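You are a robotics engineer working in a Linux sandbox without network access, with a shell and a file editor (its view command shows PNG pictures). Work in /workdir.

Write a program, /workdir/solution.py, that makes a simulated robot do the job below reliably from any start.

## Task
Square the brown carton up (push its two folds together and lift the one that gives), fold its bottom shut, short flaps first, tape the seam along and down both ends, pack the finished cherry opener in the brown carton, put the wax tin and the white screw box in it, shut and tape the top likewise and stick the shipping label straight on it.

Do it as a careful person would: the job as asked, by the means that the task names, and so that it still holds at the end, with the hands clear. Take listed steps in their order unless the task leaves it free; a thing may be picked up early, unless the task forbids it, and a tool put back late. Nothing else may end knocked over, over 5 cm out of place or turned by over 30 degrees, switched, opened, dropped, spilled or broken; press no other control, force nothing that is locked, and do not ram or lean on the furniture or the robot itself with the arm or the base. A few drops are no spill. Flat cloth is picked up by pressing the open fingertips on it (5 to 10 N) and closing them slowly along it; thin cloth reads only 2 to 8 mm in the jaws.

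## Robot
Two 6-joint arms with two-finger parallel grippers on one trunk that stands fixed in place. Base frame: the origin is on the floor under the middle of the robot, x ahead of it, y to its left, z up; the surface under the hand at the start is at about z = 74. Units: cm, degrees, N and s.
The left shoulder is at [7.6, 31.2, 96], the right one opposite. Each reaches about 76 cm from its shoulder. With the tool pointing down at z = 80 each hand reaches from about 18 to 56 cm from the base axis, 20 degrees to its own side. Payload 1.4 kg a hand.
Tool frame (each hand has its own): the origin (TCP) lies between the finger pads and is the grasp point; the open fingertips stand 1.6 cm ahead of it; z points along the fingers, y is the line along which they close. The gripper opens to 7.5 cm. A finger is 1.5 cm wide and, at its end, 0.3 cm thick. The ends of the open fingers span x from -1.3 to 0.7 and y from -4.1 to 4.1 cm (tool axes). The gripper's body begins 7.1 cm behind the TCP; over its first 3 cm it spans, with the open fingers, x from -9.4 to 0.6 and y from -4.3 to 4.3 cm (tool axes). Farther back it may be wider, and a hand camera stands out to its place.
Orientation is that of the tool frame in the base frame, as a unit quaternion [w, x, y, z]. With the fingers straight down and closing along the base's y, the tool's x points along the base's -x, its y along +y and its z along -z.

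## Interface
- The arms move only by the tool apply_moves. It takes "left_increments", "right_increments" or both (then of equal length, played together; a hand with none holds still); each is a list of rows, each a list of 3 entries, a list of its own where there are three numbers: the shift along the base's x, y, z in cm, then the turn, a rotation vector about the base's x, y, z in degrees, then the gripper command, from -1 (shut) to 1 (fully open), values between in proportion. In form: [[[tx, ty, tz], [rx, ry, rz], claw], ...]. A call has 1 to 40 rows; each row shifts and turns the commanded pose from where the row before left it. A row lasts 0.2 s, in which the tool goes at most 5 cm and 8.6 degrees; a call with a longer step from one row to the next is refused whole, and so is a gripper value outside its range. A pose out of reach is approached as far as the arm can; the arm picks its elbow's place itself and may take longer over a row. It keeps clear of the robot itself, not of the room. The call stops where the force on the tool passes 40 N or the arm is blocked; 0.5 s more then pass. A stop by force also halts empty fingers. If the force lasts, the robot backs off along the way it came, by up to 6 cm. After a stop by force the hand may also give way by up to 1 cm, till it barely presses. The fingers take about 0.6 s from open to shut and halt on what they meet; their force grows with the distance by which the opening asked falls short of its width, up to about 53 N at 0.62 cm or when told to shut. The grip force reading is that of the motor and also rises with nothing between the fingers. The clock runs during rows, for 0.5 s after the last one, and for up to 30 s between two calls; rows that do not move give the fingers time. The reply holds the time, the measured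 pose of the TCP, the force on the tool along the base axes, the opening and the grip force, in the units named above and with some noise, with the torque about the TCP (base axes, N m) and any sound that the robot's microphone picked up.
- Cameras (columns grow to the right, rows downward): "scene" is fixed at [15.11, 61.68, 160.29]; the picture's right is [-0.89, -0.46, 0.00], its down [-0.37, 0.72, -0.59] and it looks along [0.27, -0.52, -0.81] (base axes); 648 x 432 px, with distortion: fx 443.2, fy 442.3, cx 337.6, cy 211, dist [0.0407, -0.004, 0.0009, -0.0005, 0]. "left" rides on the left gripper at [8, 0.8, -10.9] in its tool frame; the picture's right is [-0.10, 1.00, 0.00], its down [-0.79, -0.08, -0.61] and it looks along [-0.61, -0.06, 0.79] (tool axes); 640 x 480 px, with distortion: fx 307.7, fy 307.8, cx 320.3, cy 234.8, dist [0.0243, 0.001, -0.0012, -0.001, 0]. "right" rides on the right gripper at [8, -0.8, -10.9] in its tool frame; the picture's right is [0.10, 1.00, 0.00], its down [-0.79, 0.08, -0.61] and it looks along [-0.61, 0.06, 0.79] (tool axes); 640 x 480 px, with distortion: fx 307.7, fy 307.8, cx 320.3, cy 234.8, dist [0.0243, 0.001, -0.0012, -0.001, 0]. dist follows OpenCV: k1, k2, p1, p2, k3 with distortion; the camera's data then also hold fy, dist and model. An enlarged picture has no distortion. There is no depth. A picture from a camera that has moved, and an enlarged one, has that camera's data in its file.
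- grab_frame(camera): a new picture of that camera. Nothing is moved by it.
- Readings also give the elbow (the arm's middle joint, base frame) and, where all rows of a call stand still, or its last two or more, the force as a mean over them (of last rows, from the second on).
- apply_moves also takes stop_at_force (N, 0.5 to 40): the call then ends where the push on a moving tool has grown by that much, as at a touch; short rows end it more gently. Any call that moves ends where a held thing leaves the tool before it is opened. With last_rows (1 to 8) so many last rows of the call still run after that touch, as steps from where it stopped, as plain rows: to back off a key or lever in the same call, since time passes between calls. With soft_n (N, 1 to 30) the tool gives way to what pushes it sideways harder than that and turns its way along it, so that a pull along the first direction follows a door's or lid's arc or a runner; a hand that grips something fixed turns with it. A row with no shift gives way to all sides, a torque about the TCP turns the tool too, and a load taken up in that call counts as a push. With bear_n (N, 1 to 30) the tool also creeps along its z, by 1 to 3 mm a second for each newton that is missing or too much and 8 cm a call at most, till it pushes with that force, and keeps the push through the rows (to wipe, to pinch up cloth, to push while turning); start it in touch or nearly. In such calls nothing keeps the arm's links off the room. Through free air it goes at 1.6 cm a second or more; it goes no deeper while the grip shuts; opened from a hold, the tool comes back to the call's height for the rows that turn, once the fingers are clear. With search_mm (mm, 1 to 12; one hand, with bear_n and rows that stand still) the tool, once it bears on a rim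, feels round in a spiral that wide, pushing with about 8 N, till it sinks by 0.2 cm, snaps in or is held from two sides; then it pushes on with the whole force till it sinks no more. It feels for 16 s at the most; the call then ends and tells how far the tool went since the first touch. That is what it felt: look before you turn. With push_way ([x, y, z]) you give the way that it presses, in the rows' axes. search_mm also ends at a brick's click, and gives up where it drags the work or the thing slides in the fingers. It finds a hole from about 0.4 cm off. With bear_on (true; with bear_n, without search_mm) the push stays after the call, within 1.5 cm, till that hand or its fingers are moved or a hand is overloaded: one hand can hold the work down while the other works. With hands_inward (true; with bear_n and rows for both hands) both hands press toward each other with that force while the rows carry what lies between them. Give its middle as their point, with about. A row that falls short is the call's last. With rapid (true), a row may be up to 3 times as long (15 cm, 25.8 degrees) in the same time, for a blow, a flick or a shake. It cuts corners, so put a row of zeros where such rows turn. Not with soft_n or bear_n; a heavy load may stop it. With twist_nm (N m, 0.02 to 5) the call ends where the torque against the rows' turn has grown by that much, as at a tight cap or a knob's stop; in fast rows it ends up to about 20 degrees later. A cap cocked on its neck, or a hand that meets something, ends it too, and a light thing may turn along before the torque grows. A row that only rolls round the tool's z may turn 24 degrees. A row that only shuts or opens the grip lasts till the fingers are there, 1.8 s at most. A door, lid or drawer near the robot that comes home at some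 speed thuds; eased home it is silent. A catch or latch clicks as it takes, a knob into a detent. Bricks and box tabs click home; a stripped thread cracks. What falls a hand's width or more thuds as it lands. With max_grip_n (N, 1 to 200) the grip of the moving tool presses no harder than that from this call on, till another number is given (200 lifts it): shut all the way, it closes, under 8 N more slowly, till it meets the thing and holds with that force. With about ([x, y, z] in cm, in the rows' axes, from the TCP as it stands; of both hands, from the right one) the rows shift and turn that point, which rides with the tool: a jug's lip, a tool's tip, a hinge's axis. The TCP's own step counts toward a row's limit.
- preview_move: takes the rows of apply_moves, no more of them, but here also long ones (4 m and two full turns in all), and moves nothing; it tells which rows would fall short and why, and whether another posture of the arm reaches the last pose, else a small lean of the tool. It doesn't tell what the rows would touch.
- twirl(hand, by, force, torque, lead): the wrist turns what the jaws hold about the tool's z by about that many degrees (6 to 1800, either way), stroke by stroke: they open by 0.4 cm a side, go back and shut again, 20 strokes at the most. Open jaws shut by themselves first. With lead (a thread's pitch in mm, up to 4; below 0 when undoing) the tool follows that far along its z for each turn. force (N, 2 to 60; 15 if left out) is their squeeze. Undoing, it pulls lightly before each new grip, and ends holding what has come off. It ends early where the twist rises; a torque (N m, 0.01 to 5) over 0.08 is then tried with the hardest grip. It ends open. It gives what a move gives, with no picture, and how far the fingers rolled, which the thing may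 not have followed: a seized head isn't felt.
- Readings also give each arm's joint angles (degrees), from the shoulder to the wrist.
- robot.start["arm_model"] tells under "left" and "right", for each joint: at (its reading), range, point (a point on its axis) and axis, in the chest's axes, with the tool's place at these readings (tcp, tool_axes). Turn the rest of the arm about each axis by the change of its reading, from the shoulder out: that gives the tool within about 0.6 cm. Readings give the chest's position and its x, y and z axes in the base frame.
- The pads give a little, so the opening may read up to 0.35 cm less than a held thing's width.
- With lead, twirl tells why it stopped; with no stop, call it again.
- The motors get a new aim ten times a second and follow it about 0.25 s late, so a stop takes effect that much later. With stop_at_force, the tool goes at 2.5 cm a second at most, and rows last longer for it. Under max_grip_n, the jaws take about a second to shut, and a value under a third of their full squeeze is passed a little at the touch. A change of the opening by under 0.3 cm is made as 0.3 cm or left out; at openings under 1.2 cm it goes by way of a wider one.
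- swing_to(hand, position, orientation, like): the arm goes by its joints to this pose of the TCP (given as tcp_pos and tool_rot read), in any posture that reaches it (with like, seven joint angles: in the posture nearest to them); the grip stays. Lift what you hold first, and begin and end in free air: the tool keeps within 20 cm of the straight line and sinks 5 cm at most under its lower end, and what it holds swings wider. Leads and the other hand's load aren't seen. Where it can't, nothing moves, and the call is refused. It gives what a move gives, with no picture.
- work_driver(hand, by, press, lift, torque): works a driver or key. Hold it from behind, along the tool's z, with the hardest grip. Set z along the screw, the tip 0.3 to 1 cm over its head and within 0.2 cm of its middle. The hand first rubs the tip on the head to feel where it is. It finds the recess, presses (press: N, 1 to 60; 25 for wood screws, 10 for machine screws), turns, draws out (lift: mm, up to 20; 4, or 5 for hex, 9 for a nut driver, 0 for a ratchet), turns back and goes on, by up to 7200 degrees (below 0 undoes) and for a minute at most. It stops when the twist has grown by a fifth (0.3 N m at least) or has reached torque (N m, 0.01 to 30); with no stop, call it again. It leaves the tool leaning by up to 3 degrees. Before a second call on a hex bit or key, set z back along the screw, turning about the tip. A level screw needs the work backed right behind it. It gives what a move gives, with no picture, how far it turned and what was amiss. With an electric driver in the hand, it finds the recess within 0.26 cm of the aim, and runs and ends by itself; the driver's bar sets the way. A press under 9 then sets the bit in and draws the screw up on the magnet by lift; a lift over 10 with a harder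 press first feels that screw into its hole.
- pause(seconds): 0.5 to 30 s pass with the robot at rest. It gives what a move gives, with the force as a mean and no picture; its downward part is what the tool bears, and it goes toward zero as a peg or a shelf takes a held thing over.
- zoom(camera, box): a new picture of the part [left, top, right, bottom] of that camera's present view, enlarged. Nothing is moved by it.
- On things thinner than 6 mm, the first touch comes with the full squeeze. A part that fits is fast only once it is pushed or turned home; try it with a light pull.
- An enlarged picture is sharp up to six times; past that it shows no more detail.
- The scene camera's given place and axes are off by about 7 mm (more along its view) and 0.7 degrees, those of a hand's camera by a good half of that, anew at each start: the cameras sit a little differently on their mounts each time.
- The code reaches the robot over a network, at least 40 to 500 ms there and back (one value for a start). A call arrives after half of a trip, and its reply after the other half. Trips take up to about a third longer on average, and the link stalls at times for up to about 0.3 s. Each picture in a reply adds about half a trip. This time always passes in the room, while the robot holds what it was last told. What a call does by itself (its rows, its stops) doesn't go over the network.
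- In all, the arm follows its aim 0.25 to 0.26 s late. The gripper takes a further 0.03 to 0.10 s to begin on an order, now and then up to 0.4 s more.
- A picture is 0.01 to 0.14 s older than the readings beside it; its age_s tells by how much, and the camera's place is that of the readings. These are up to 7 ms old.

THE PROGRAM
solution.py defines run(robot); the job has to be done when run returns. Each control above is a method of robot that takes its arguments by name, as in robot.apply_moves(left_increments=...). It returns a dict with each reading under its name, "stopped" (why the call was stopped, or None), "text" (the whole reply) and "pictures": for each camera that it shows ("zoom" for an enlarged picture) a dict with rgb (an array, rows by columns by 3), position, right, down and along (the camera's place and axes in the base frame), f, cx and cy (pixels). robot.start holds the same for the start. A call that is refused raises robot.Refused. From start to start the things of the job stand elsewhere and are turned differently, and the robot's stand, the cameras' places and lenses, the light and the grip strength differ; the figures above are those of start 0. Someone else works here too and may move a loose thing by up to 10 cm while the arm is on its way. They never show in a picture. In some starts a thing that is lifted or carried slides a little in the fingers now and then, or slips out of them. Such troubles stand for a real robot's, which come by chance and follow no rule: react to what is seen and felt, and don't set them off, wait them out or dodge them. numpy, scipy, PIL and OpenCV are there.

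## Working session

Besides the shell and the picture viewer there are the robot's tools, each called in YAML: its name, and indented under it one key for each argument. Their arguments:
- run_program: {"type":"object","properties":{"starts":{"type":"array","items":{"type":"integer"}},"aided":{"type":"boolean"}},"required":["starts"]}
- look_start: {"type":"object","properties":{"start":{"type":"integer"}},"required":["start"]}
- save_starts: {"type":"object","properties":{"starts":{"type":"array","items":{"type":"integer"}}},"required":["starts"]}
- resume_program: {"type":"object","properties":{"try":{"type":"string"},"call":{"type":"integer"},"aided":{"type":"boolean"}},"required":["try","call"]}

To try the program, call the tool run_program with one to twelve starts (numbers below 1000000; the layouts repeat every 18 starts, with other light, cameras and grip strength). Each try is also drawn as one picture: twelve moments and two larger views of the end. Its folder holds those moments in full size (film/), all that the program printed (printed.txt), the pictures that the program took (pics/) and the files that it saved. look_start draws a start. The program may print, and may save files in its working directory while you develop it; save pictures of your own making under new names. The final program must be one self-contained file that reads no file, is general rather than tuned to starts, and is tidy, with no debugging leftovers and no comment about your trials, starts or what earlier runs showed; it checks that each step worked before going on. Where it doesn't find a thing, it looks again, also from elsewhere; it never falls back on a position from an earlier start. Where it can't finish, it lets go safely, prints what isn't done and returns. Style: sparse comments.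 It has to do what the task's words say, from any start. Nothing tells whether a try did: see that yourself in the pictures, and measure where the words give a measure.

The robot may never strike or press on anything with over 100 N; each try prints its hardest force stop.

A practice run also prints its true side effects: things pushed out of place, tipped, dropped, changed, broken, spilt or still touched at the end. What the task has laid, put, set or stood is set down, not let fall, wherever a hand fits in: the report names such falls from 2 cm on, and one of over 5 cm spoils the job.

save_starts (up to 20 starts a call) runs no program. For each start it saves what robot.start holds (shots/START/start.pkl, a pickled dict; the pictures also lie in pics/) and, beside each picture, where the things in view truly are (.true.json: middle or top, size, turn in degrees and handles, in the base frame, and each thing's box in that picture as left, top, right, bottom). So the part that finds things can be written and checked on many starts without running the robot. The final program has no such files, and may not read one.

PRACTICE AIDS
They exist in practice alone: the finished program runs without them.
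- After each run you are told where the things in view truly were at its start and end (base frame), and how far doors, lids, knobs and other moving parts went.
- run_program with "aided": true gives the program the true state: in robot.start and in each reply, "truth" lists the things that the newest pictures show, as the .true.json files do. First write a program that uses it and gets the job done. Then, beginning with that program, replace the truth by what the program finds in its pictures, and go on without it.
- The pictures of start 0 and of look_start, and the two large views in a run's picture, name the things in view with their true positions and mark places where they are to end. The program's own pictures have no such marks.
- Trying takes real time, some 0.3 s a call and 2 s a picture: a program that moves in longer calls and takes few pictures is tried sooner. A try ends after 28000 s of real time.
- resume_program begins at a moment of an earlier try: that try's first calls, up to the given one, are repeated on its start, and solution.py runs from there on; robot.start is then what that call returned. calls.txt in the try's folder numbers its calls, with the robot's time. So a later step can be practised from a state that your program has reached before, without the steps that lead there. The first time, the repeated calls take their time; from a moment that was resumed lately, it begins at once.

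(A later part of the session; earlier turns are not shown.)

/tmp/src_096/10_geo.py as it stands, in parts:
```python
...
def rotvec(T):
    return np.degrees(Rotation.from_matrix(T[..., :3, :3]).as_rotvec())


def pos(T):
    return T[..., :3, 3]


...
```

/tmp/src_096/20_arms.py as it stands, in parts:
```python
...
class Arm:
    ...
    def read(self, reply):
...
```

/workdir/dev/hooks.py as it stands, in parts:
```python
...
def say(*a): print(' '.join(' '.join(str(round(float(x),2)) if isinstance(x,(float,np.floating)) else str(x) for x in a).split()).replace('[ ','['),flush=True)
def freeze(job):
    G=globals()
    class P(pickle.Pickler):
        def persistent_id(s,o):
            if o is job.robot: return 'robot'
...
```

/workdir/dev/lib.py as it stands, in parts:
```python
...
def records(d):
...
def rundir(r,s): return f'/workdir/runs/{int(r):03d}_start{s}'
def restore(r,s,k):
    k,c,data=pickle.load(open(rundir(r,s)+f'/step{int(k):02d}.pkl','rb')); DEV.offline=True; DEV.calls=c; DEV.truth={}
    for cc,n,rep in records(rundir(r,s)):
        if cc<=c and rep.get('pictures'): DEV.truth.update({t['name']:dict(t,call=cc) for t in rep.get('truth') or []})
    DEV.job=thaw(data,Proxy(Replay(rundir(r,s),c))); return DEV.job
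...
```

run_program:
  starts: [111,113,114,117,118,125]
  aided: true

```text
start 111: the program ran to its end; ended at 1340 s after 581 calls; force stops 0; side effects: tape gun is still touched; picture: runs/096_start111/film.png
truly, at the start (base frame, cm): brown carton middle [30.9, -8.0, 74.2], turned -78.0 degrees; finished cherry opener middle [32.4, 24.4, 76.0], turned -175.0 degrees; brown carton inside top [25.6, -9.1, 82.6], turned -78.0 degrees; wax tin middle [59.4, 26.0, 75.1], turned 79.0 degrees; white screw box middle [54.5, 17.3, 75.0], turned -101.0 degrees; shipping label middle [55.5, -46.0, 81.5], turned -56.0 degrees; wax rag middle [43.5, 54.3, 90.1], its own corners [[32.7, 64.8, 90.1], [32.8, 44.1, 90.1], [53.7, 44.1, 90.1], [53.6, 64.9, 90.1]], 100% lying open; brown carton back wall middle [34.2, -24.1, 75.1], turned to 178.0 degrees (shut 90.0, open 0.0); brown carton back bottom flap middle [24.2, -26.2, 75.1], turned to 0.0 degrees (shut 90.0, open 0.0); brown carton front bottom flap middle [20.9, -10.0, 74.2], turned to 0.0 degrees (shut 90.0, open 0.0); brown carton back top flap middle [44.3, -22.0, 75.1], turned to 0.0 degrees (shut 90.0, open 0.0); brown carton left wall middle [29.6, -1.3, 74.9], turned to 2.0 degrees (shut 90.0, open 0.0); brown carton left bottom flap middle [19.9, -3.3, 74.9], turned to 0.0 degrees (shut 90.0, open 0.0); brown carton front top flap middle [41.0, -5.9, 74.2], turned to 0.0 degrees (shut 90.0, open 0.0); brown carton left top flap middle [39.2, 0.7, 74.9], turned to 0.0 degrees (shut 90.0, open 0.0); leaflet middle [61.2, -13.2, 87.3], turned -90.0 degrees
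truly, at the end (base frame, cm): brown carton middle [50.2, 0.5, 80.2], turned -91.0 degrees; finished cherry opener middle [42.0, -0.1, 76.8], turned 89.0 degrees; white screw box middle [42.3, -1.7, 79.8], turned 77.0 degrees; shipping label middle [55.5, -46.0, 81.5], turned -56.0 degrees; blue tape gun middle [40.0, 25.6, 100.3], turned -165.0 degrees; brown carton front top flap middle [46.9, 0.5, 88.8], turned to 53.5 degrees (shut 90.0, open 0.0); brown carton right top flap middle [41.6, -10.6, 85.5], turned to 95.6 degrees (shut 90.0, open 0.0); brown carton back top flap middle [36.7, 0.3, 88.9], turned to 52.4 degrees (shut 90.0, open 0.0); brown carton back wall middle [33.4, 0.4, 80.2], turned to 91.2 degrees (shut 90.0, open 0.0); brown carton left top flap middle [42.0, 11.4, 85.5], turned to 95.0 degrees (shut 90.0, open 0.0); leaflet middle [61.2, -13.2, 87.3], turned -90.0 degrees; brown carton right bottom flap middle [41.6, -10.6, 74.5], turned to 89.7 degrees (shut 90.0, open 0.0); brown carton left wall middle [42.0, 15.6, 80.2], turned to 88.8 degrees (shut 90.0, open 0.0); glue bottle middle [66.8, 47.0, 98.7], turned -90.0 degrees; wax rag middle [43.5, 54.3, 90.1], its own corners [[32.7, 64.8, 90.1], [32.8, 44.1, 90.1], [53.7, 44.1, 90.1], [53.6, 64.9, 90.1]], 100% lying open; ball-nose bit middle [63.8, 56.3, 94.1], turned 0.0 degrees
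truly, parts that move: brown carton back wall turns from 90 (shut) to 0 (open) degrees: 178 at the start, 45.1 to 178 on the way, 91.2 at the end; brown carton back bottom flap turns from 90 (shut) to 0 (open) degrees: 0 at the start, 0 to 90.5 on the way, 90 at the end; brown carton front bottom flap turns from 90 (shut) to 0 (open) degrees: 0 at the start, 0 to 90.6 on the way, 90 at the end; brown carton back top flap turns from 90 (shut) to 0 (open) degrees: 0 at the start, -0.7 to 89.2 on the way, 52.4 at the end; brown carton left wall turns from 90 (shut) to 0 (open) degrees: 2 at the start, 2 to 134.9 on the way, 88.8 at the end; brown carton left bottom flap turns from 90 (shut) to 0 (open) degrees: 0 at the start, 0 to 160.8 on the way, 89.7 at the end; brown carton front top flap turns from 90 (shut) to 0 (open) degrees: 0 at the start, -2 to 90.5 on the way, 53.5 at the end; brown carton left top flap turns from 90 (shut) to 0 (open) degrees: 0 at the start, 0 to 157.7 on the way, 95 at the end

start 113: the program ran to its end; ended at 1105 s after 461 calls; force stops 0; side effects: none; picture: runs/096_start113/film.png
truly, at the start (base frame, cm): brown carton middle [47.1, 11.8, 74.2], turned -93.0 degrees; finished cherry opener middle [43.7, 41.6, 76.0], turned -179.0 degrees; brown carton inside top [41.6, 12.0, 82.6], turned -93.0 degrees; wax tin middle [68.8, 29.9, 75.1], turned 39.0 degrees; white screw box middle [76.6, 39.2, 75.0], turned -104.0 degrees; shipping label middle [76.1, -29.7, 81.5], turned -125.0 degrees; brown carton back bottom flap middle [36.0, -4.2, 75.1], turned to 0.0 degrees (shut 90.0, open 0.0); brown carton left bottom flap middle [37.5, 19.0, 74.9], turned to 0.0 degrees (shut 90.0, open 0.0); brown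 carton left wall middle [47.4, 18.5, 74.9], turned to 2.0 degrees (shut 90.0, open 0.0); brown carton front bottom flap middle [36.8, 12.3, 74.2], turned to 0.0 degrees (shut 90.0, open 0.0); brown carton back wall middle [46.3, -4.7, 75.1], turned to 178.0 degrees (shut 90.0, open 0.0); brown carton left top flap middle [57.3, 18.0, 74.9], turned to 0.0 degrees (shut 90.0, open 0.0); brown carton back top flap middle [56.5, -5.2, 75.1], turned to 0.0 degrees (shut 90.0, open 0.0); brown carton front top flap middle [57.3, 11.3, 74.2], turned to 0.0 degrees (shut 90.0, open 0.0); blue tape gun middle [45.4, -32.6, 76.9], turned 10.0 degrees
truly, at the end (base frame, cm): brown carton middle [46.8, 0.3, 80.2], turned -90.0 degrees; finished cherry opener middle [38.7, -0.8, 76.8], turned 91.0 degrees; wax tin middle [77.3, 25.5, 75.1], turned 41.0 degrees; white screw box middle [76.6, 39.2, 75.0], turned -104.0 degrees; shipping label middle [76.1, -29.7, 81.5], turned -125.0 degrees; brown carton right top flap middle [38.5, -15.0, 90.1], turned to -0.0 degrees (shut 90.0, open 0.0); brown carton back top flap middle [30.0, 0.2, 90.5], turned to 0.5 degrees (shut 90.0, open 0.0); brown carton right wall middle [38.5, -15.0, 80.2], turned to 89.9 degrees (shut 90.0, open 0.0); brown carton front top flap middle [46.8, 0.3, 90.5], turned to -0.2 degrees (shut 90.0, open 0.0); leaflet middle [72.9, 0.7, 87.3], turned -94.0 degrees; brown carton back wall middle [30.0, 0.2, 80.2], turned to 90.1 degrees (shut 90.0, open 0.0); brown carton right bottom flap middle [38.4, -10.8, 74.6], turned to 90.1 degrees (shut 90.0, open 0.0); glue bottle middle [81.8, 62.0, 98.7], turned -90.0 degrees; brown carton left top flap middle [38.3, 15.4, 90.1], turned to 0.0 degrees (shut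 90.0, open 0.0); blue tape gun middle [44.9, -32.8, 76.9], turned 9.0 degrees; brown carton left wall middle [38.3, 15.4, 80.2], turned to 89.9 degrees (shut 90.0, open 0.0)
truly, parts that move: brown carton back bottom flap turns from 90 (shut) to 0 (open) degrees: 0 at the start, 0 to 90.7 on the way, 90.3 at the end; brown carton left bottom flap turns from 90 (shut) to 0 (open) degrees: 0 at the start, 0 to 161.1 on the way, 90.1 at the end; brown carton left wall turns from 90 (shut) to 0 (open) degrees: 2 at the start, 2 to 135 on the way, 89.9 at the end; brown carton front bottom flap turns from 90 (shut) to 0 (open) degrees: 0 at the start, 0 to 90.7 on the way, 90.4 at the end; brown carton back wall turns from 90 (shut) to 0 (open) degrees: 178 at the start, 45 to 178 on the way, 90.1 at the end; brown carton left top flap turns from 90 (shut) to 0 (open) degrees: 0 at the start, 0 to 0 on the way, 0 at the end; brown carton back top flap turns from 90 (shut) to 0 (open) degrees: 0 at the start, 0 to 4.8 on the way, 0.5 at the end; brown carton front top flap turns from 90 (shut) to 0 (open) degrees: 0 at the start, -1.1 to 1.1 on the way, -0.2 at the end

start 114: the program ran to its end; ended at 1463 s after 626 calls; force stops 1, the hardest at 40 N; side effects: tape gun is still touched; picture: runs/096_start114/film.png
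truly, at the start (base frame, cm): brown carton middle [40.5, 1.7, 74.2], turned -81.0 degrees; finished cherry opener middle [37.4, 37.4, 76.0], turned 177.0 degrees; brown carton inside top [35.1, 0.9, 82.6], turned -81.0 degrees; wax tin middle [57.4, 32.2, 75.1], turned -9.0 degrees; white screw box middle [70.4, 26.8, 75.0], turned -30.0 degrees; shipping label middle [63.6, -37.0, 81.5], turned -98.0 degrees; brown carton back bottom flap middle [32.8, -16.1, 75.1], turned to 0.0 degrees (shut 90.0, open 0.0); brown carton front bottom flap middle [30.3, 0.2, 74.2], turned to 0.0 degrees (shut 90.0, open 0.0); brown carton left bottom flap middle [29.7, 6.9, 74.9], turned to 0.0 degrees (shut 90.0, open 0.0); brown carton back wall middle [42.9, -14.6, 75.1], turned to 178.0 degrees (shut 90.0, open 0.0); brown carton left wall middle [39.5, 8.4, 74.9], turned to 2.0 degrees (shut 90.0, open 0.0); wax rag middle [53.5, 64.3, 90.1], its own corners [[42.7, 74.8, 90.1], [42.8, 54.1, 90.1], [63.7, 54.1, 90.1], [63.6, 74.9, 90.1]], 100% lying open; brown carton back top flap middle [53.1, -13.1, 75.1], turned to 0.0 degrees (shut 90.0, open 0.0); brown carton front top flap middle [50.6, 3.2, 74.2], turned to 0.0 degrees (shut 90.0, open 0.0); brown carton left top flap middle [49.2, 9.8, 74.9], turned to 0.0 degrees (shut 90.0, open 0.0); blue tape gun middle [40.4, -37.6, 76.9], turned 10.0 degrees
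truly, at the end (base frame, cm): brown carton middle [51.3, 5.3, 80.2], turned -90.0 degrees; shipping label middle [63.6, -37.0, 81.5], turned -98.0 degrees; blue tape gun middle [41.1, -20.5, 100.2], turned 163.0 degrees; brown carton right top flap middle [42.8, -6.1, 85.5], turned to 95.9 degrees (shut 90.0, open 0.0); brown carton right wall middle [43.0, -10.2, 80.2], turned to 87.7 degrees (shut 90.0, open 0.0); brown carton back top flap middle [38.6, 4.6, 86.3], turned to 90.4 degrees (shut 90.0, open 0.0); brown carton front top flap middle [47.1, 5.3, 86.3], turned to 90.4 degrees (shut 90.0, open 0.0); brown carton back wall middle [34.4, 4.6, 80.2], turned to 92.3 degrees (shut 90.0, open 0.0); leaflet middle [69.1, -3.5, 87.3], turned -83.0 degrees; brown carton left top flap middle [42.9, 16.0, 85.4], turned to 96.6 degrees (shut 90.0, open 0.0); label feeder middle [66.1, -37.3, 77.7], turned -98.0 degrees
truly, parts that move: brown carton back bottom flap turns from 90 (shut) to 0 (open) degrees: 0 at the start, 0 to 90.5 on the way, 90 at the end; brown carton front bottom flap turns from 90 (shut) to 0 (open) degrees: 0 at the start, 0 to 90.5 on the way, 90 at the end; brown carton left bottom flap turns from 90 (shut) to 0 (open) degrees: 0 at the start, 0 to 163.1 on the way, 89.8 at the end; brown carton back wall turns from 90 (shut) to 0 (open) degrees: 178 at the start, 45.3 to 178 on the way, 92.3 at the end; brown carton left wall turns from 90 (shut) to 0 (open) degrees: 2 at the start, 2 to 134.7 on the way, 87.7 at the end; brown carton back top flap turns from 90 (shut) to 0 (open) degrees: 0 at the start, -0.5 to 90.4 on the way, 90.4 at the end; brown carton front top flap turns from 90 (shut) to 0 (open) degrees: 0 at the start, -2.3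 to 90.4 on the way, 90.4 at the end; brown carton left top flap turns from 90 (shut) to 0 (open) degrees: 0 at the start, 0 to 160.3 on the way, 96.6 at the end

start 117: the program ran to its end; ended at 1563 s after 715 calls; force stops 0; side effects: none; picture: runs/096_start117/film.png
truly, at the start (base frame, cm): brown carton middle [39.5, 12.2, 74.2], turned -90.0 degrees; finished cherry opener middle [39.0, 39.0, 76.0], turned 180.0 degrees; brown carton inside top [34.0, 12.2, 82.6], turned -90.0 degrees; wax tin middle [60.0, 28.4, 75.1], turned 12.0 degrees; white screw box middle [68.7, 40.5, 75.0], turned -148.0 degrees; shipping label middle [64.5, -29.0, 81.5], turned -90.0 degrees; brown carton back bottom flap middle [29.2, -4.2, 75.1], turned to 0.0 degrees (shut 90.0, open 0.0); brown carton back wall middle [39.5, -4.2, 75.1], turned to 178.0 degrees (shut 90.0, open 0.0); brown carton front bottom flap middle [29.2, 12.2, 74.2], turned to 0.0 degrees (shut 90.0, open 0.0); brown carton left bottom flap middle [29.6, 19.0, 74.9], turned to 0.0 degrees (shut 90.0, open 0.0); brown carton left wall middle [39.5, 19.0, 74.9], turned to 2.0 degrees (shut 90.0, open 0.0); brown carton back top flap middle [49.8, -4.2, 75.1], turned to 0.0 degrees (shut 90.0, open 0.0); brown carton left top flap middle [49.4, 19.0, 74.9], turned to 0.0 degrees (shut 90.0, open 0.0); brown carton front top flap middle [49.8, 12.2, 74.2], turned to 0.0 degrees (shut 90.0, open 0.0); blue tape gun middle [40.4, -32.6, 76.9], turned 10.0 degrees; wax rag middle [53.5, 69.3, 90.1], its own corners [[42.7, 79.8, 90.1], [42.8, 59.1, 90.1], [63.7, 59.1, 90.1], [63.6, 79.9, 90.1]], 100% lying open
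truly, at the end (base frame, cm): brown carton middle [50.5, 4.9, 80.2], turned -90.0 degrees; shipping label middle [46.4, 4.7, 86.5], turned 0.0 degrees; brown carton left top flap middle [42.3, 15.7, 85.6], turned to 94.3 degrees (shut 90.0, open 0.0); brown carton right top flap middle [41.9, -6.3, 85.6], turned to 94.6 degrees (shut 90.0, open 0.0); brown carton left wall middle [42.2, 19.9, 80.2], turned to 88.2 degrees (shut 90.0, open 0.0); blue tape gun middle [40.9, -32.9, 76.9], turned 9.0 degrees; brown carton right wall middle [42.0, -10.5, 80.2], turned to 88.2 degrees (shut 90.0, open 0.0); brown carton back top flap middle [37.8, 4.5, 86.3], turned to 89.9 degrees (shut 90.0, open 0.0); brown carton front top flap middle [46.3, 4.9, 86.3], turned to 90.4 degrees (shut 90.0, open 0.0)
truly, parts that move: brown carton back bottom flap turns from 90 (shut) to 0 (open) degrees: 0 at the start, 0 to 90.5 on the way, 90 at the end; brown carton back wall turns from 90 (shut) to 0 (open) degrees: 178 at the start, 45.4 to 178 on the way, 91.8 at the end; brown carton front bottom flap turns from 90 (shut) to 0 (open) degrees: 0 at the start, 0 to 90.6 on the way, 90 at the end; brown carton left bottom flap turns from 90 (shut) to 0 (open) degrees: 0 at the start, 0 to 161.2 on the way, 89.7 at the end; brown carton left wall turns from 90 (shut) to 0 (open) degrees: 2 at the start, 2 to 134.6 on the way, 88.2 at the end; brown carton back top flap turns from 90 (shut) to 0 (open) degrees: 0 at the start, -0.5 to 90.4 on the way, 89.9 at the end; brown carton left top flap turns from 90 (shut) to 0 (open) degrees: 0 at the start, 0 to 156.8 on the way, 94.3 at the end; brown carton front top flap turns from 90 (shut) to 0 (open) degrees: 0 at the start, -2.8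 to 90.5 on the way, 90.4 at the end

start 118: the program ran to its end; ended at 749 s after 328 calls; force stops 0; side effects: tape gun is still touched; picture: runs/096_start118/film.png
truly, at the start (base frame, cm): brown carton middle [35.7, -8.3, 74.2], turned -96.0 degrees; finished cherry opener middle [31.1, 21.9, 76.0], turned -179.0 degrees; brown carton inside top [30.3, -7.8, 82.6], turned -96.0 degrees; wax tin middle [50.5, 25.0, 75.1], turned 150.0 degrees; white screw box middle [62.9, 28.1, 75.0], turned 23.0 degrees; shipping label middle [65.0, -45.5, 81.5], turned -81.0 degrees; brown carton back wall middle [34.1, -24.7, 75.1], turned to 178.0 degrees (shut 90.0, open 0.0); brown carton back top flap middle [44.3, -25.7, 75.1], turned to 0.0 degrees (shut 90.0, open 0.0); brown carton back bottom flap middle [23.9, -23.7, 75.1], turned to 0.0 degrees (shut 90.0, open 0.0); brown carton front top flap middle [45.9, -9.3, 74.2], turned to 0.0 degrees (shut 90.0, open 0.0); brown carton front bottom flap middle [25.5, -7.3, 74.2], turned to 0.0 degrees (shut 90.0, open 0.0); brown carton left wall middle [36.3, -1.6, 74.9], turned to 2.0 degrees (shut 90.0, open 0.0); brown carton left bottom flap middle [26.5, -0.6, 74.9], turned to 0.0 degrees (shut 90.0, open 0.0); brown carton left top flap middle [46.2, -2.6, 74.9], turned to 0.0 degrees (shut 90.0, open 0.0); leaflet middle [64.5, -11.6, 87.3], turned -97.0 degrees; blue tape gun middle [35.4, -47.6, 76.9], turned 10.0 degrees
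truly, at the end (base frame, cm): brown carton middle [24.5, -2.6, 88.4], turned -91.0 degrees; finished cherry opener middle [31.1, 21.9, 76.0], turned -179.0 degrees; brown carton inside top [32.9, -2.8, 93.9], turned -91.0 degrees; wax tin middle [50.5, 25.0, 75.1], turned 150.0 degrees; white screw box middle [62.9, 28.1, 75.0], turned 23.0 degrees; shipping label middle [65.0, -45.5, 81.5], turned -81.0 degrees; blue tape gun middle [25.0, 5.5, 113.0], turned 2.0 degrees; brown carton front bottom flap middle [28.7, -2.7, 94.4], turned to 90.6 degrees (shut 90.0, open 0.0); brown carton back bottom flap middle [37.2, -3.1, 94.4], turned to 90.6 degrees (shut 90.0, open 0.0); brown carton right bottom flap middle [32.7, -13.9, 93.4], turned to 98.6 degrees (shut 90.0, open 0.0); brown carton front top flap middle [24.5, -2.6, 78.1], turned to -0.2 degrees (shut 90.0, open 0.0); brown carton back wall middle [41.4, -3.2, 88.4], turned to 90.8 degrees (shut 90.0, open 0.0)
truly, parts that move: brown carton back wall turns from 90 (shut) to 0 (open) degrees: 178 at the start, 45 to 178 on the way, 90.8 at the end; brown carton back top flap turns from 90 (shut) to 0 (open) degrees: 0 at the start, -0.7 to 7 on the way, 1.9 at the end; brown carton back bottom flap turns from 90 (shut) to 0 (open) degrees: 0 at the start, 0 to 90.7 on the way, 90.6 at the end; brown carton front top flap turns from 90 (shut) to 0 (open) degrees: 0 at the start, -2.9 to 1.6 on the way, -0.2 at the end; brown carton front bottom flap turns from 90 (shut) to 0 (open) degrees: 0 at the start, 0 to 90.7 on the way, 90.6 at the end; brown carton left wall turns from 90 (shut) to 0 (open) degrees: 2 at the start, 2 to 135 on the way, 89.2 at the end; brown carton left bottom flap turns from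 90 (shut) to 0 (open) degrees: 0 at the start, 0 to 160.3 on the way, 96.3 at the end; brown carton left top flap turns from 90 (shut) to 0 (open) degrees: 0 at the start, 0 to 2.7 on the way, 1.1 at the end

start 125: the program ran to its end; ended at 718 s after 334 calls; force stops 0; side effects: tape gun is still touched; picture: runs/096_start125/film.png
truly, at the start (base frame, cm): brown carton middle [39.5, 2.2, 74.2], turned -90.0 degrees; finished cherry opener middle [39.0, 29.0, 76.0], turned 180.0 degrees; brown carton inside top [34.0, 2.2, 82.6], turned -90.0 degrees; wax tin middle [58.8, 35.8, 75.1], turned -170.0 degrees; white screw box middle [69.3, 25.4, 75.0], turned 140.0 degrees; shipping label middle [64.5, -39.0, 81.5], turned -90.0 degrees; brown carton back bottom flap middle [29.2, -14.2, 75.1], turned to 0.0 degrees (shut 90.0, open 0.0); brown carton front bottom flap middle [29.2, 2.2, 74.2], turned to 0.0 degrees (shut 90.0, open 0.0); brown carton left bottom flap middle [29.6, 9.0, 74.9], turned to 0.0 degrees (shut 90.0, open 0.0); brown carton back wall middle [39.5, -14.2, 75.1], turned to 178.0 degrees (shut 90.0, open 0.0); brown carton left wall middle [39.5, 9.0, 74.9], turned to 2.0 degrees (shut 90.0, open 0.0); brown carton back top flap middle [49.8, -14.2, 75.1], turned to 0.0 degrees (shut 90.0, open 0.0); brown carton front top flap middle [49.8, 2.2, 74.2], turned to 0.0 degrees (shut 90.0, open 0.0); brown carton left top flap middle [49.4, 9.0, 74.9], turned to 0.0 degrees (shut 90.0, open 0.0); wax rag middle [53.5, 59.3, 90.1], its own corners [[42.7, 69.8, 90.1], [42.8, 49.1, 90.1], [63.7, 49.1, 90.1], [63.6, 69.9, 90.1]], 100% lying open; blue tape gun middle [40.4, -42.6, 76.9], turned 10.0 degrees
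truly, at the end (base frame, cm): brown carton middle [28.9, 5.2, 88.4], turned -94.0 degrees; finished cherry opener middle [39.0, 29.0, 76.0], turned 180.0 degrees; brown carton inside top [37.3, 4.6, 93.9], turned -94.0 degrees; wax tin middle [58.8, 35.8, 75.1], turned -170.0 degrees; white screw box middle [69.3, 25.4, 75.0], turned 140.0 degrees; shipping label middle [64.5, -39.0, 81.5], turned -90.0 degrees; brown carton back bottom flap middle [41.5, 3.9, 94.4], turned to 90.5 degrees (shut 90.0, open 0.0); brown carton right bottom flap middle [36.6, -6.6, 93.6], turned to 97.1 degrees (shut 90.0, open 0.0); brown carton back wall middle [45.7, 3.6, 88.4], turned to 91.4 degrees (shut 90.0, open 0.0); brown carton front bottom flap middle [33.1, 4.9, 94.4], turned to 90.6 degrees (shut 90.0, open 0.0); brown carton right wall middle [36.2, -10.7, 88.4], turned to 88.6 degrees (shut 90.0, open 0.0); brown carton left bottom flap middle [38.0, 15.4, 93.5], turned to 97.8 degrees (shut 90.0, open 0.0); brown carton left wall middle [38.4, 19.6, 88.4], turned to 88.6 degrees (shut 90.0, open 0.0); brown carton back top flap middle [45.6, 3.7, 78.1], turned to 1.1 degrees (shut 90.0, open 0.0); brown carton left top flap middle [38.4, 19.6, 78.5], turned to 0.0 degrees (shut 90.0, open 0.0); leaflet middle [72.9, -7.0, 87.3], turned -90.0 degrees
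truly, parts that move: brown carton back bottom flap turns from 90 (shut) to 0 (open) degrees: 0 at the start, 0 to 90.6 on the way, 90.5 at the end; brown carton front bottom flap turns from 90 (shut) to 0 (open) degrees: 0 at the start, 0 to 90.7 on the way, 90.6 at the end; brown carton left bottom flap turns from 90 (shut) to 0 (open) degrees: 0 at the start, 0 to 162.6 on the way, 97.8 at the end; brown carton back wall turns from 90 (shut) to 0 (open) degrees: 178 at the start, 45.2 to 178 on the way, 91.4 at the end; brown carton left wall turns from 90 (shut) to 0 (open) degrees: 2 at the start, 2 to 134.8 on the way, 88.6 at the end; brown carton back top flap turns from 90 (shut) to 0 (open) degrees: 0 at the start, 0 to 6.7 on the way, 1.1 at the end; brown carton front top flap turns from 90 (shut) to 0 (open) degrees: 0 at the start, -1.1 to 1.8 on the way, 1.5 at the end; brown carton left top flap turns from 90 (shut) to 0 (open) degrees: 0 at the start, 0 to 0 on the way, 0 at the end
```

```bash
cd /workdir; tail -2 /tmp/mock_all | cut -c1-200; dev/dg
```

```text
16 [1:41 0] [2:41 0]  [4:37 0] [5:37 0] [6:37 -6] [7:37 0] [12:42 2] | 1322s cpu30
17 [1:33 -9] [2:37 -6]  [4:37 0] [5:37 0] [6:40 -6] [7:37 0] [12:42 2] | 1363s cpu32
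--- 096_start111
12 #547 load l [0. -0.2 -0.5] [0.2 -0.7 -0.8] m0.52 roller [-1. 18.7 4. ] e [0. 0.1 -0.1]
12 #556 stopped in row 4 (left hand): the arm was blocked; the commanded pose send<move<settle<lay_strip
12 #556 !! move<settle<lay_strip<tape_seam
12 #561 stopped in row 8 (left hand): the arm was blocked; the commanded pose send<travel<lay_strip<<lambda>
12 #561 !! travel<lay_strip<tape_seam
12 #566 stopped in row 5 (left hand): the arm was blocked; the commanded pose send<travel<lay_strip<<lambda>
12 #566 !! travel<lay_strip<tape_seam
12 #570 stopped in row 5 (left hand): the arm was blocked; the commanded pose send<travel<lay_strip<<lambda>
12 #570 !! travel<lay_strip<tape_seam
12 #574 stopped in row 5 (left hand): the arm was blocked; the commanded pose send<travel<lay_strip<<lambda>
12 #574 !! travel<lay_strip<tape_seam
12 #578 stopped in row 5 (left hand): the arm was blocked; the commanded pose send<travel<lay_strip<<lambda>
12 #578 !! travel<lay_strip<tape_seam
--- 096_start113
5 #233 load r [-0.5 0.8 -1.3] [-0.5 -6.4 -0.4] m0.54 roller [0.8 -19.2 4.1] e [-0.1 0.4 0.3]
5 #284 locate gun -9.5,-5.9,-54
5 #292 !! the tape gun is not back in its place tape_seam
8 #438 !! the left hand has no room to work choose<pick<take_up<pack
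8 #443 !! the left hand has no room to work choose<pick<take_up<pack
8 #448 !! the left hand has no room to work choose<pick<take_up<pack
8 #453 !! the left hand has no room to work choose<pick<take_up<pack
8 #458 !! the left hand has no room to work choose<pick<take_up<pack
--- 096_start114
7 #367 stopped in row 5 (left hand): the force on the tool passed its limit a send<move<pick<<lambda>
7 #367 !! move<pick<take_up<pack
8 #436 !! the tin is not in the carton pack
12 #562 REACH send<travel<hand_over<bring_gun
12 #562 !! a pose was out of reach travel<hand_over<bring_gun<tape_seam
12 #563 REACH send<move<back_off<<lambda>
12 #565 !! the left arm finds no free way route<travel<hand_over<bring_gun<tape_seam
12 #619 stopped in row 18 (right hand): the arm was blocked; the commanded pos send<travel<lay_strip<<lambda>
12 #619 !! travel<lay_strip<tape_seam
12 #623 stopped in row 5 (right hand): the arm was blocked; the commanded pose send<travel<lay_strip<<lambda>
12 #623 !! travel<lay_strip<tape_seam
--- 096_start117
5 #198 REACH send<travel<hand_over<bring_gun
5 #198 !! a pose was out of reach travel<hand_over<bring_gun<tape_seam
5 #219 load l [-0. -0.1 -1.3] [0.2 -0.2 -0.3] m0.50 roller [-1.3 18.6 3.7] e [-0.2 -0.1 0.1]
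12 #596 strip left R.RRRRR....R........R
13 #711 label True m1.00 [4.2 -0.1 0. ] 0.0 0
13 == end #711 t1556 cpu58
--- 096_start118
0 #40 locate label False
0 #42 locate label False
0 #44 locate label False
0 #46 locate label False
0 found [33.9 -15.7 -3.8] lea 0.2,0.1,-1 gun 0.2,0.4,1 ope 0.3,0.4,-1 tin -0.2,-0.2,0 box 0.4,-0.1,1 lab -27.5,88.6,-13
5 #210 load r [0.2 1.5 -0.5] [-0.4 4.1 -1.8] m0.96 roller [4.9 9.6 25.7] e [0.9 0.4 1.9]
5 #254 strip left RRR......RRR.RR
5 #305 stopped in row 16 (left hand): the arm was blocked; the commanded pose send<travel<hand_over<bring_gun
5 #305 !! travel<hand_over<bring_gun<tape_seam
5 #306 stopped in row 4 (left hand): the arm was blocked; the commanded pose send<move<back_off<<lambda>
5 #309 stopped in row 7 (left hand): the arm was blocked; the commanded pose send<travel<hand_over<bring_gun
5 #309 !! travel<hand_over<bring_gun<tape_seam
5 #310 stopped in row 4 (left hand): the arm was blocked; the commanded pose send<move<back_off<<lambda>
5 #313 stopped in row 8 (left hand): the arm was blocked; the commanded pose send<travel<hand_over<bring_gun
5 #313 !! travel<hand_over<bring_gun<tape_seam
5 #314 stopped in row 4 (left hand): the arm was blocked; the commanded pose send<move<back_off<<lambda>
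5 #317 stopped in row 7 (left hand): the arm was blocked; the commanded pose send<travel<hand_over<bring_gun
5 #317 !! travel<hand_over<bring_gun<tape_seam
5 #318 stopped in row 4 (left hand): the arm was blocked; the commanded pose send<move<back_off<<lambda>
5 #321 stopped in row 7 (left hand): the arm was blocked; the commanded pose send<travel<hand_over<bring_gun
5 #321 !! travel<hand_over<bring_gun<tape_seam
5 #322 stopped in row 4 (left hand): the arm was blocked; the commanded pose send<move<back_off<<lambda>
5 #325 stopped in row 7 (left hand): the arm was blocked; the commanded pose send<travel<hand_over<bring_gun
5 #325 !! travel<hand_over<bring_gun<tape_seam
5 #326 stopped in row 4 (left hand): the arm was blocked; the commanded pose send<move<back_off<<lambda>
--- 096_start125
5 #236 stopped in row 20 (right hand): the held thing left the tool; the comm thud, thud send<travel<lay_strip<<lambda>
5 #236 !! travel<lay_strip<tape_seam
5 #243 locate gun False
5 #245 locate gun False
5 #247 locate gun False
5 #249 locate gun False
5 #251 locate gun False
5 #253 locate gun False
5 #255 locate gun False
5 #255 !! the gun was not found find<tape_seam
5 #262 locate gun False
5 #264 locate gun False
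5 #266 locate gun False
5 #268 locate gun False
5 #270 locate gun False
5 #272 locate gun False
5 #274 locate gun False
5 #274 !! the gun was not found find<tape_seam
5 #281 locate gun False
5 #283 locate gun False
5 #285 locate gun False
5 #287 locate gun False
5 #289 locate gun False
5 #291 locate gun False
5 #293 locate gun False
5 #293 !! the gun was not found find<tape_seam
5 #300 locate gun False
5 #302 locate gun False
5 #304 locate gun False
5 #306 locate gun False
5 #308 locate gun False
5 #310 locate gun False
5 #312 locate gun False
5 #312 !! the gun was not found find<tape_seam
5 #319 locate gun False
5 #321 locate gun False
5 #323 locate gun False
5 #325 locate gun False
5 #327 locate gun False
5 #329 locate gun False
5 #331 locate gun False
5 #331 !! the gun was not found find<tape_seam
```

```bash
cd /workdir && cat dev/tx.py; dev/py dev/tx.py 96 111 552 562 l | cut -c1-200;  dev/py dev/tx.py 96 118 302 310 l | cut -c1-200; dev/py dev/tx.py 96 114 617 624 r | cut -c1-200; sed -n '556,558p' runs/096_start111/calls.txt | cut -c1-700
```

```text
"""tx.py run start from to: replies"""
exec(open('/workdir/dev/lib.py').read())
np.set_printoptions(precision=1)
r,s,a,b=sys.argv[1:5]
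for c,n,rep in records(rundir(r,s)):
    if int(a)<=c<=int(b) and n!='grab_frame':
        print(c,n[:5],f"t{rep['t']:.0f}",*[f"{h[0]} {np.array(rep[h+'_tcp_pos'])} q {ints(rep[h+'_joint angles'])} lag {ints(joints(k,S)[0]-joints(k,at(*rep[h+'_tcp_pos'])@turn(np.degrees(Rotation.from_quat(np.roll(rep[h+'_tool_rot'],-1)).as_rotvec())))[0])} F {ints(rep[h+'_force'])} o{rep[h+'_opening']} g{rep[h+'_grip_force']:.0f} |" for h,k,S in zip(('left','right'),(1,-1),rep.get('sent',[HERE]*2)) if len(sys.argv)<6 or h[0]==sys.argv[5]],rep['stopped'] or '',rep.get('heard',''))
552 apply t1294 l [ 40.5  24.1 118.4] q 16 -37 0 132 -8 104 5 lag 0 0 -2 -6 0 0 F -1 0 1 o2.18 g50 |  
553 apply t1296 l [ 41.3  22.9 109.1] q 19 -33 0 150 -31 108 4 lag 1 0 -2 -6 0 0 F 1 1 0 o2.18 g50 |  
554 apply t1298 l [ 41.4  23.  109. ] q 19 -33 0 150 -31 107 4 lag 0 0 -2 -6 0 0 F -1 -1 -1 o2.18 g50 |  
555 apply t1300 l [ 41.6  23.  109.1] q 19 -32 0 150 -31 107 4 lag 1 -1 -2 -6 0 0 F -1 0 -1 o2.18 g50 |  
556 apply t1302 l [ 41.2  23.1 105.8] q 18 -31 0 151 -26 107 4 lag 1 -1 -3 -11 0 0 F 1 0 0 o2.18 g50 | stopped in row 4 (left hand): the arm was blocked; the commanded pose is now the measured one 
557 apply t1304 l [ 41.4  23.3 105.6] q 18 -31 0 151 -26 107 4 lag 0 -1 -2 -5 0 0 F -1 0 0 o2.18 g50 |  
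558 swing t1304 l [ 41.6  23.4 105.6] q 18 -30 0 151 -26 107 4 lag 0 -1 -2 -5 0 0 F -1 0 0 o2.18 g49 |  
559 apply t1306 l [ 41.6  23.5 105.7] q 17 -30 0 150 -26 107 4 lag 0 -1 -2 -5 0 0 F -1 -1 0 o2.18 g50 |  
560 swing t1307 l [ 41.6  23.5 105.7] q 17 -30 0 150 -26 107 4 lag 0 -1 -2 -5 0 0 F -1 0 1 o2.18 g50 |  
561 apply t1310 l [ 41.5  24.2 114.8] q 15 -34 0 131 -4 104 5 lag 0 -2 -3 -10 0 1 F -1 0 1 o2.18 g50 | stopped in row 8 (left hand): the arm was blocked; the commanded pose is now the measured one 
562 apply t1312 l [ 41.5  24.2 114.7] q 15 -34 0 131 -4 104 5 lag 0 -1 -2 -4 0 0 F 0 1 0 o2.18 g50 |  
302 apply t701 l [ 15.6   0.7 129. ] q 47 -32 0 104 11 39 2 lag 0 0 -2 -5 -1 -1 F 1 -1 -4 o2.19 g57 |  
303 apply t702 l [ 15.6   0.7 129. ] q 47 -32 0 104 11 39 2 lag 0 0 -2 -5 -1 -1 F -1 -2 -4 o2.19 g57 |  
304 apply t704 l [ 15.6   0.7 129. ] q 47 -32 0 104 11 39 2 lag 0 0 -2 -5 -1 -1 F 0 -1 -2 o2.19 g57 |  
305 apply t709 l [  9.6   2.9 121.9] q 98 -53 0 130 14 100 -80 lag 2 -1 -3 -11 -2 10 F 1 0 -3 o2.19 g57 | stopped in row 16 (left hand): the arm was blocked; the commanded pose is now the measured one
306 apply t711 l [  9.2   2.7 118.1] q 98 -53 0 132 20 100 -75 lag 1 -1 -2 -10 1 9 F 1 1 -3 o2.19 g57 | stopped in row 4 (left hand): the arm was blocked; the commanded pose is now the measured one 
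307 swing t712 l [  9.3   2.8 117.7] q 98 -53 0 132 20 100 -75 lag 0 -1 -1 -5 1 4 F -1 0 -2 o2.19 g56 |  
308 swing t713 l [  9.2   2.8 117.7] q 98 -53 0 132 20 100 -75 lag 0 -1 -1 -5 2 4 F 0 0 -2 o2.19 g57 |  
309 apply t716 l [ 11.7   4.4 119.3] q 92 -58 0 136 15 98 -79 lag 0 -2 -2 -12 0 10 F 1 1 -4 o2.19 g57 | stopped in row 7 (left hand): the arm was blocked; the commanded pose is now the measured one 
310 apply t718 l [ 11.4   4.4 115.5] q 92 -58 0 137 20 98 -74 lag 0 -1 -3 -10 2 9 F 2 1 -4 o2.19 g57 | stopped in row 4 (left hand): the arm was blocked; the commanded pose is now the measured one 
617 apply t1446 r [ 23.2   6.2 120.9] q 44 -14 0 113 -13 30 -14 lag 0 -1 -1 -5 1 -1 F 1 0 -4 o2.19 g55 |  
618 apply t1448 r [ 23.2   6.2 120.9] q 44 -14 0 113 -13 30 -14 lag 0 -1 -1 -5 1 -1 F 1 0 -4 o2.19 g55 |  
619 apply t1453 r [ 40.7 -18.5 108.4] q 32 -28 0 146 -25 122 6 lag 0 -2 -2 -11 0 -1 F 0 0 0 o2.19 g55 | stopped in row 18 (right hand): the arm was blocked; the commanded pose is now the measured one 
620 apply t1455 r [ 40.7 -18.5 108.3] q 32 -28 0 146 -26 123 6 lag 0 -1 -1 -4 0 0 F 0 1 -1 o2.19 g55 |  
621 swing t1456 r [ 40.7 -18.5 108.3] q 32 -28 0 146 -26 123 6 lag 0 -1 -1 -4 0 0 F -1 0 0 o2.19 g55 |  
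622 swing t1457 r [ 40.6 -18.5 108.3] q 32 -28 0 146 -26 123 6 lag 0 -1 -1 -5 0 0 F 0 -1 0 o2.19 g55 |  
623 apply t1459 r [ 40.7 -18.6 108.1] q 32 -28 0 146 -27 122 6 lag 0 -2 -3 -9 0 -1 F 0 0 0 o2.19 g55 | stopped in row 5 (right hand): the arm was blocked; the commanded pose is now the measured one 
624 apply t1461 r [ 40.7 -18.6 107.9] q 32 -28 0 147 -27 123 6 lag 0 -1 -1 -4 0 0 F 0 1 -1 o2.19 g55 |  
556 1301.8 s apply_moves
557 1303.5 s apply_moves
558 1304.5 s swing_to
```

```bash
cd /workdir && grep -l "arm was blocked" runs/0[5-9]*/printed.txt; cat > dev/blk.py <<'E'
exec(open('/workdir/dev/lib.py').read())
for d in sorted(glob.glob('/workdir/runs/0[89]*/step02.pkl')+glob.glob('/workdir/runs/1*/step02.pkl')):
    r,s=re.findall(r'(\d+)_start(\d+)',d)[0]
    if int(r)<int(sys.argv[1]): continue
    j=restore(r,s,2); R=records(rundir(r,s)); out=[]
    for a in j.arms:
        rows=[]
        for c,n,rep in R:
            if n=='apply_moves' and 'sent' in rep and not rep['stopped'] and norm(rep[a.name+'_force'])<5:
                a.sent=rep['sent'][a.side<0]; a.read(rep)
                rows.append((norm(pos(a.sent-a.pose)),norm(pos(a.sent-a.read_pose)),norm(rotvec(a.sent@inv(a.pose))),norm(rotvec(a.sent@inv(a.read_pose))),c))
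        rows=np.array(rows); out+=[a.name[0],rows[rows[:,0].argmax()].round(1),rows[:,1].max().round(1),rows[:,2].max().round(1),rows[:,3].max().round(1),a.offset[1:4].round(1)]
    say(r,s,*out)
E
dev/py dev/blk.py 83
```

```text
runs/053_start9/printed.txt
runs/065_start14/printed.txt
runs/066_start14/printed.txt
runs/068_start14/printed.txt
runs/070_start14/printed.txt
runs/083_start0/printed.txt
runs/084_start3/printed.txt
runs/084_start6/printed.txt
runs/089_start10/printed.txt
runs/096_start111/printed.txt
runs/096_start114/printed.txt
runs/096_start118/printed.txt
083 0 l [4.6 1.8 12.1 4.6 111. ] 4.1 12.1 9.4 [0.1 0. -5.2] r [6.9 4.6 14.7 9.4 605. ] 4.6 16.5 10.8 [0.8 -1.1 3.4]
083 1 l [5.7 4.4 11.3 8.6 185. ] 4.4 12.5 9.3 [0.4 0.2 1.1] r [6.2 4.5 17.9 13.5 222. ] 4.5 17.9 13.5 [0.1 0.3 1.8]
083 5 l [5.7 4.6 11.2 8.5 161. ] 4.6 12.2 11.3 [0.3 1.1 0.5] r [3.1 2. 6.4 3.4 150. ] 3.5 7.6 8.3 [0.2 0.7 1.5]
083 7 l [5.6 4.2 13.7 9. 196. ] 4.2 13.7 9.0 [0.6 1.4 -0.3] r [6.8 4.4 16.3 10.6 221. ] 4.4 16.4 10.7 [0.1 0. 3.7]
084 2 l [6.5 1.4 19.7 7.8 239. ] 4.6 19.7 9.8 [-0. 0.4 -0. ] r [5.3 4.8 13.2 11. 650. ] 4.8 13.2 11.0 [0.8 -0.6 0.3]
084 3 l [6.9 4.6 13.6 9. 538. ] 4.6 13.9 9.1 [0.8 -0.3 3. ] r [5.9 4.5 17.6 14. 224. ] 4.5 17.8 14.2 [0.8 -0.4 2.4]
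084 4 l [4.9 4.6 10.9 9.9 579. ] 4.6 11.2 10.2 [0.7 0.9 -1.9] r [5.6 4.4 10.6 8.2 617. ] 4.4 11.7 9.7 [0.7 -0.3 1.4]
084 5 l [5.4 4.3 10.9 8.3 174. ] 4.3 14.3 9.3 [0.1 1.2 0.4] r [6.3 4.7 13. 10.7 221. ] 4.7 13.4 10.7 [0.3 0.8 1.4]
084 6 l [5.6 4.7 10.7 8.9 484. ] 4.7 12.1 9.2 [-0.2 0.6 -0.4] r [7.4 4.4 17.7 10.5 550. ] 4.4 17.7 10.5 [-0. 0.5 4.7]
084 7 l [6. 4.6 12.4 8.8 657. ] 4.6 13.3 9.3 [0.7 1.5 -0.5] r [7.1 4.8 17.6 12. 326. ] 4.8 17.6 12.0 [0.4 0.4 2.8]
089 10 l [7.7 4. 14.6 7.5 171. ] 4.0 14.7 7.5 [0.8 1.4 4.1] r [4.3 4.6 9.4 9.6 112. ] 4.6 13.3 9.6 [0.4 0.6 -0.6]
089 11 l [5.6 5. 10.9 9.3 565. ] 5.0 10.9 9.3 [0.1 1. -0.9] r [5.8 4.7 11.7 9.3 117. ] 4.7 11.7 9.9 [0.8 -0.5 -1.9]
089 12 l [4.5 4.6 8.2 8.6 212. ] 4.6 9.4 9.2 [0.2 -0.4 -0.9] r [4.8 4. 9. 8.1 603. ] 4.5 13.7 9.8 [0.6 0.5 -0.2]
089 13 l [4.2 4.4 11.4 9.3 228. ] 4.4 13.5 11.0 [0.2 0.3 -2.9] r [6.2 4.4 13.2 9.2 134. ] 4.6 13.4 9.8 [0.7 -0.9 -1.8]
089 8 l [5.2 3.9 10.6 7.8 176. ] 3.9 12.4 9.9 [0.6 -0.3 1.5] r [5.2 4.2 10.2 9.8 595. ] 4.6 13.9 9.8 [1. -0.9 1.6]
090 10 l [3.9 2. 11. 4.2 171. ] 2.0 11.0 4.8 [0.6 0.6 5. ] r [4.2 4.5 9. 9.4 152. ] 4.5 9.0 9.4 [0.3 0.7 -0.6]
090 37 l [5.4 4.2 11.2 8.4 583. ] 4.2 12.5 10.2 [0.6 0.1 1.1] r [5.4 4. 12.7 8.9 248. ] 4.5 12.9 9.4 [0.8 -0.5 2.1]
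090 50 l [7.3 4.8 12.9 8.5 208. ] 4.8 14.2 9.5 [0.7 0. 2.8] r [6.2 4.3 14.9 8.9 461. ] 4.3 14.9 9.8 [0.4 0.4 -4.8]
090 51 l [6.1 4.7 10.9 8.4 199. ] 4.7 13.4 12.1 [-0.2 0.2 1.4] r [4.7 4.1 10.6 8.4 116. ] 4.1 10.6 9.4 [0.1 0.3 -2.2]
090 52 l [5.2 4.7 9.2 9. 617. ] 4.7 12.1 9.6 [-0.3 0.9 -1.6] r [5.9 3.9 16.8 9.1 264. ] 4.3 16.8 9.2 [1.3 -0.4 3.2]
090 71 l [3.8 2.2 9.3 4.9 214. ] 4.6 9.3 9.5 [0.1 -0.1 -3.6] r [5.5 4.3 10. 8.5 443. ] 4.3 10.0 9.4 [0.6 -0.8 -0.5]
096 111 l [6.3 4.4 13. 8.6 210. ] 4.4 13.8 9.0 [1.1 -0.9 3.2] r [5.2 3.8 13.4 9.4 527. ] 4.5 13.4 9.6 [1.5 -1. 2.7]
096 113 l [5.6 4.3 11. 8.6 197. ] 4.3 12.6 8.8 [-0.3 1. 0.9] r [5.7 4.2 10.6 8. 242. ] 4.3 13.1 8.9 [0.3 0.7 1.4]
096 114 l [9.6 0.7 34.2 2.2 562. ] 4.5 34.2 9.4 [-0. 0.4 -0.3] r [6.7 3.7 16. 8.9 251. ] 4.5 16.0 9.0 [0.1 0.6 4.5]
096 117 l [5.1 4.8 9.8 8.5 570. ] 4.8 38.2 10.4 [-0.1 -0.1 -0.7] r [5.6 4.1 11.3 7.8 266. ] 4.4 12.4 9.8 [0.2 -0. 1.8]
096 118 l [6.7 3.4 13.5 6.8 260. ] 3.4 14.2 7.6 [0.5 0.9 4.9] r [5. 4.1 15. 10. 263. ] 4.3 15.0 10.0 [0.6 -0.3 0.3]
096 125 l [4.1 2.4 9.5 4.9 217. ] 4.4 9.5 8.9 [0.2 -0.2 -3.5] r [5. 3.9 9.6 8.3 127. ] 4.0 9.7 8.9 [0.7 -0.6 -0.7]
```

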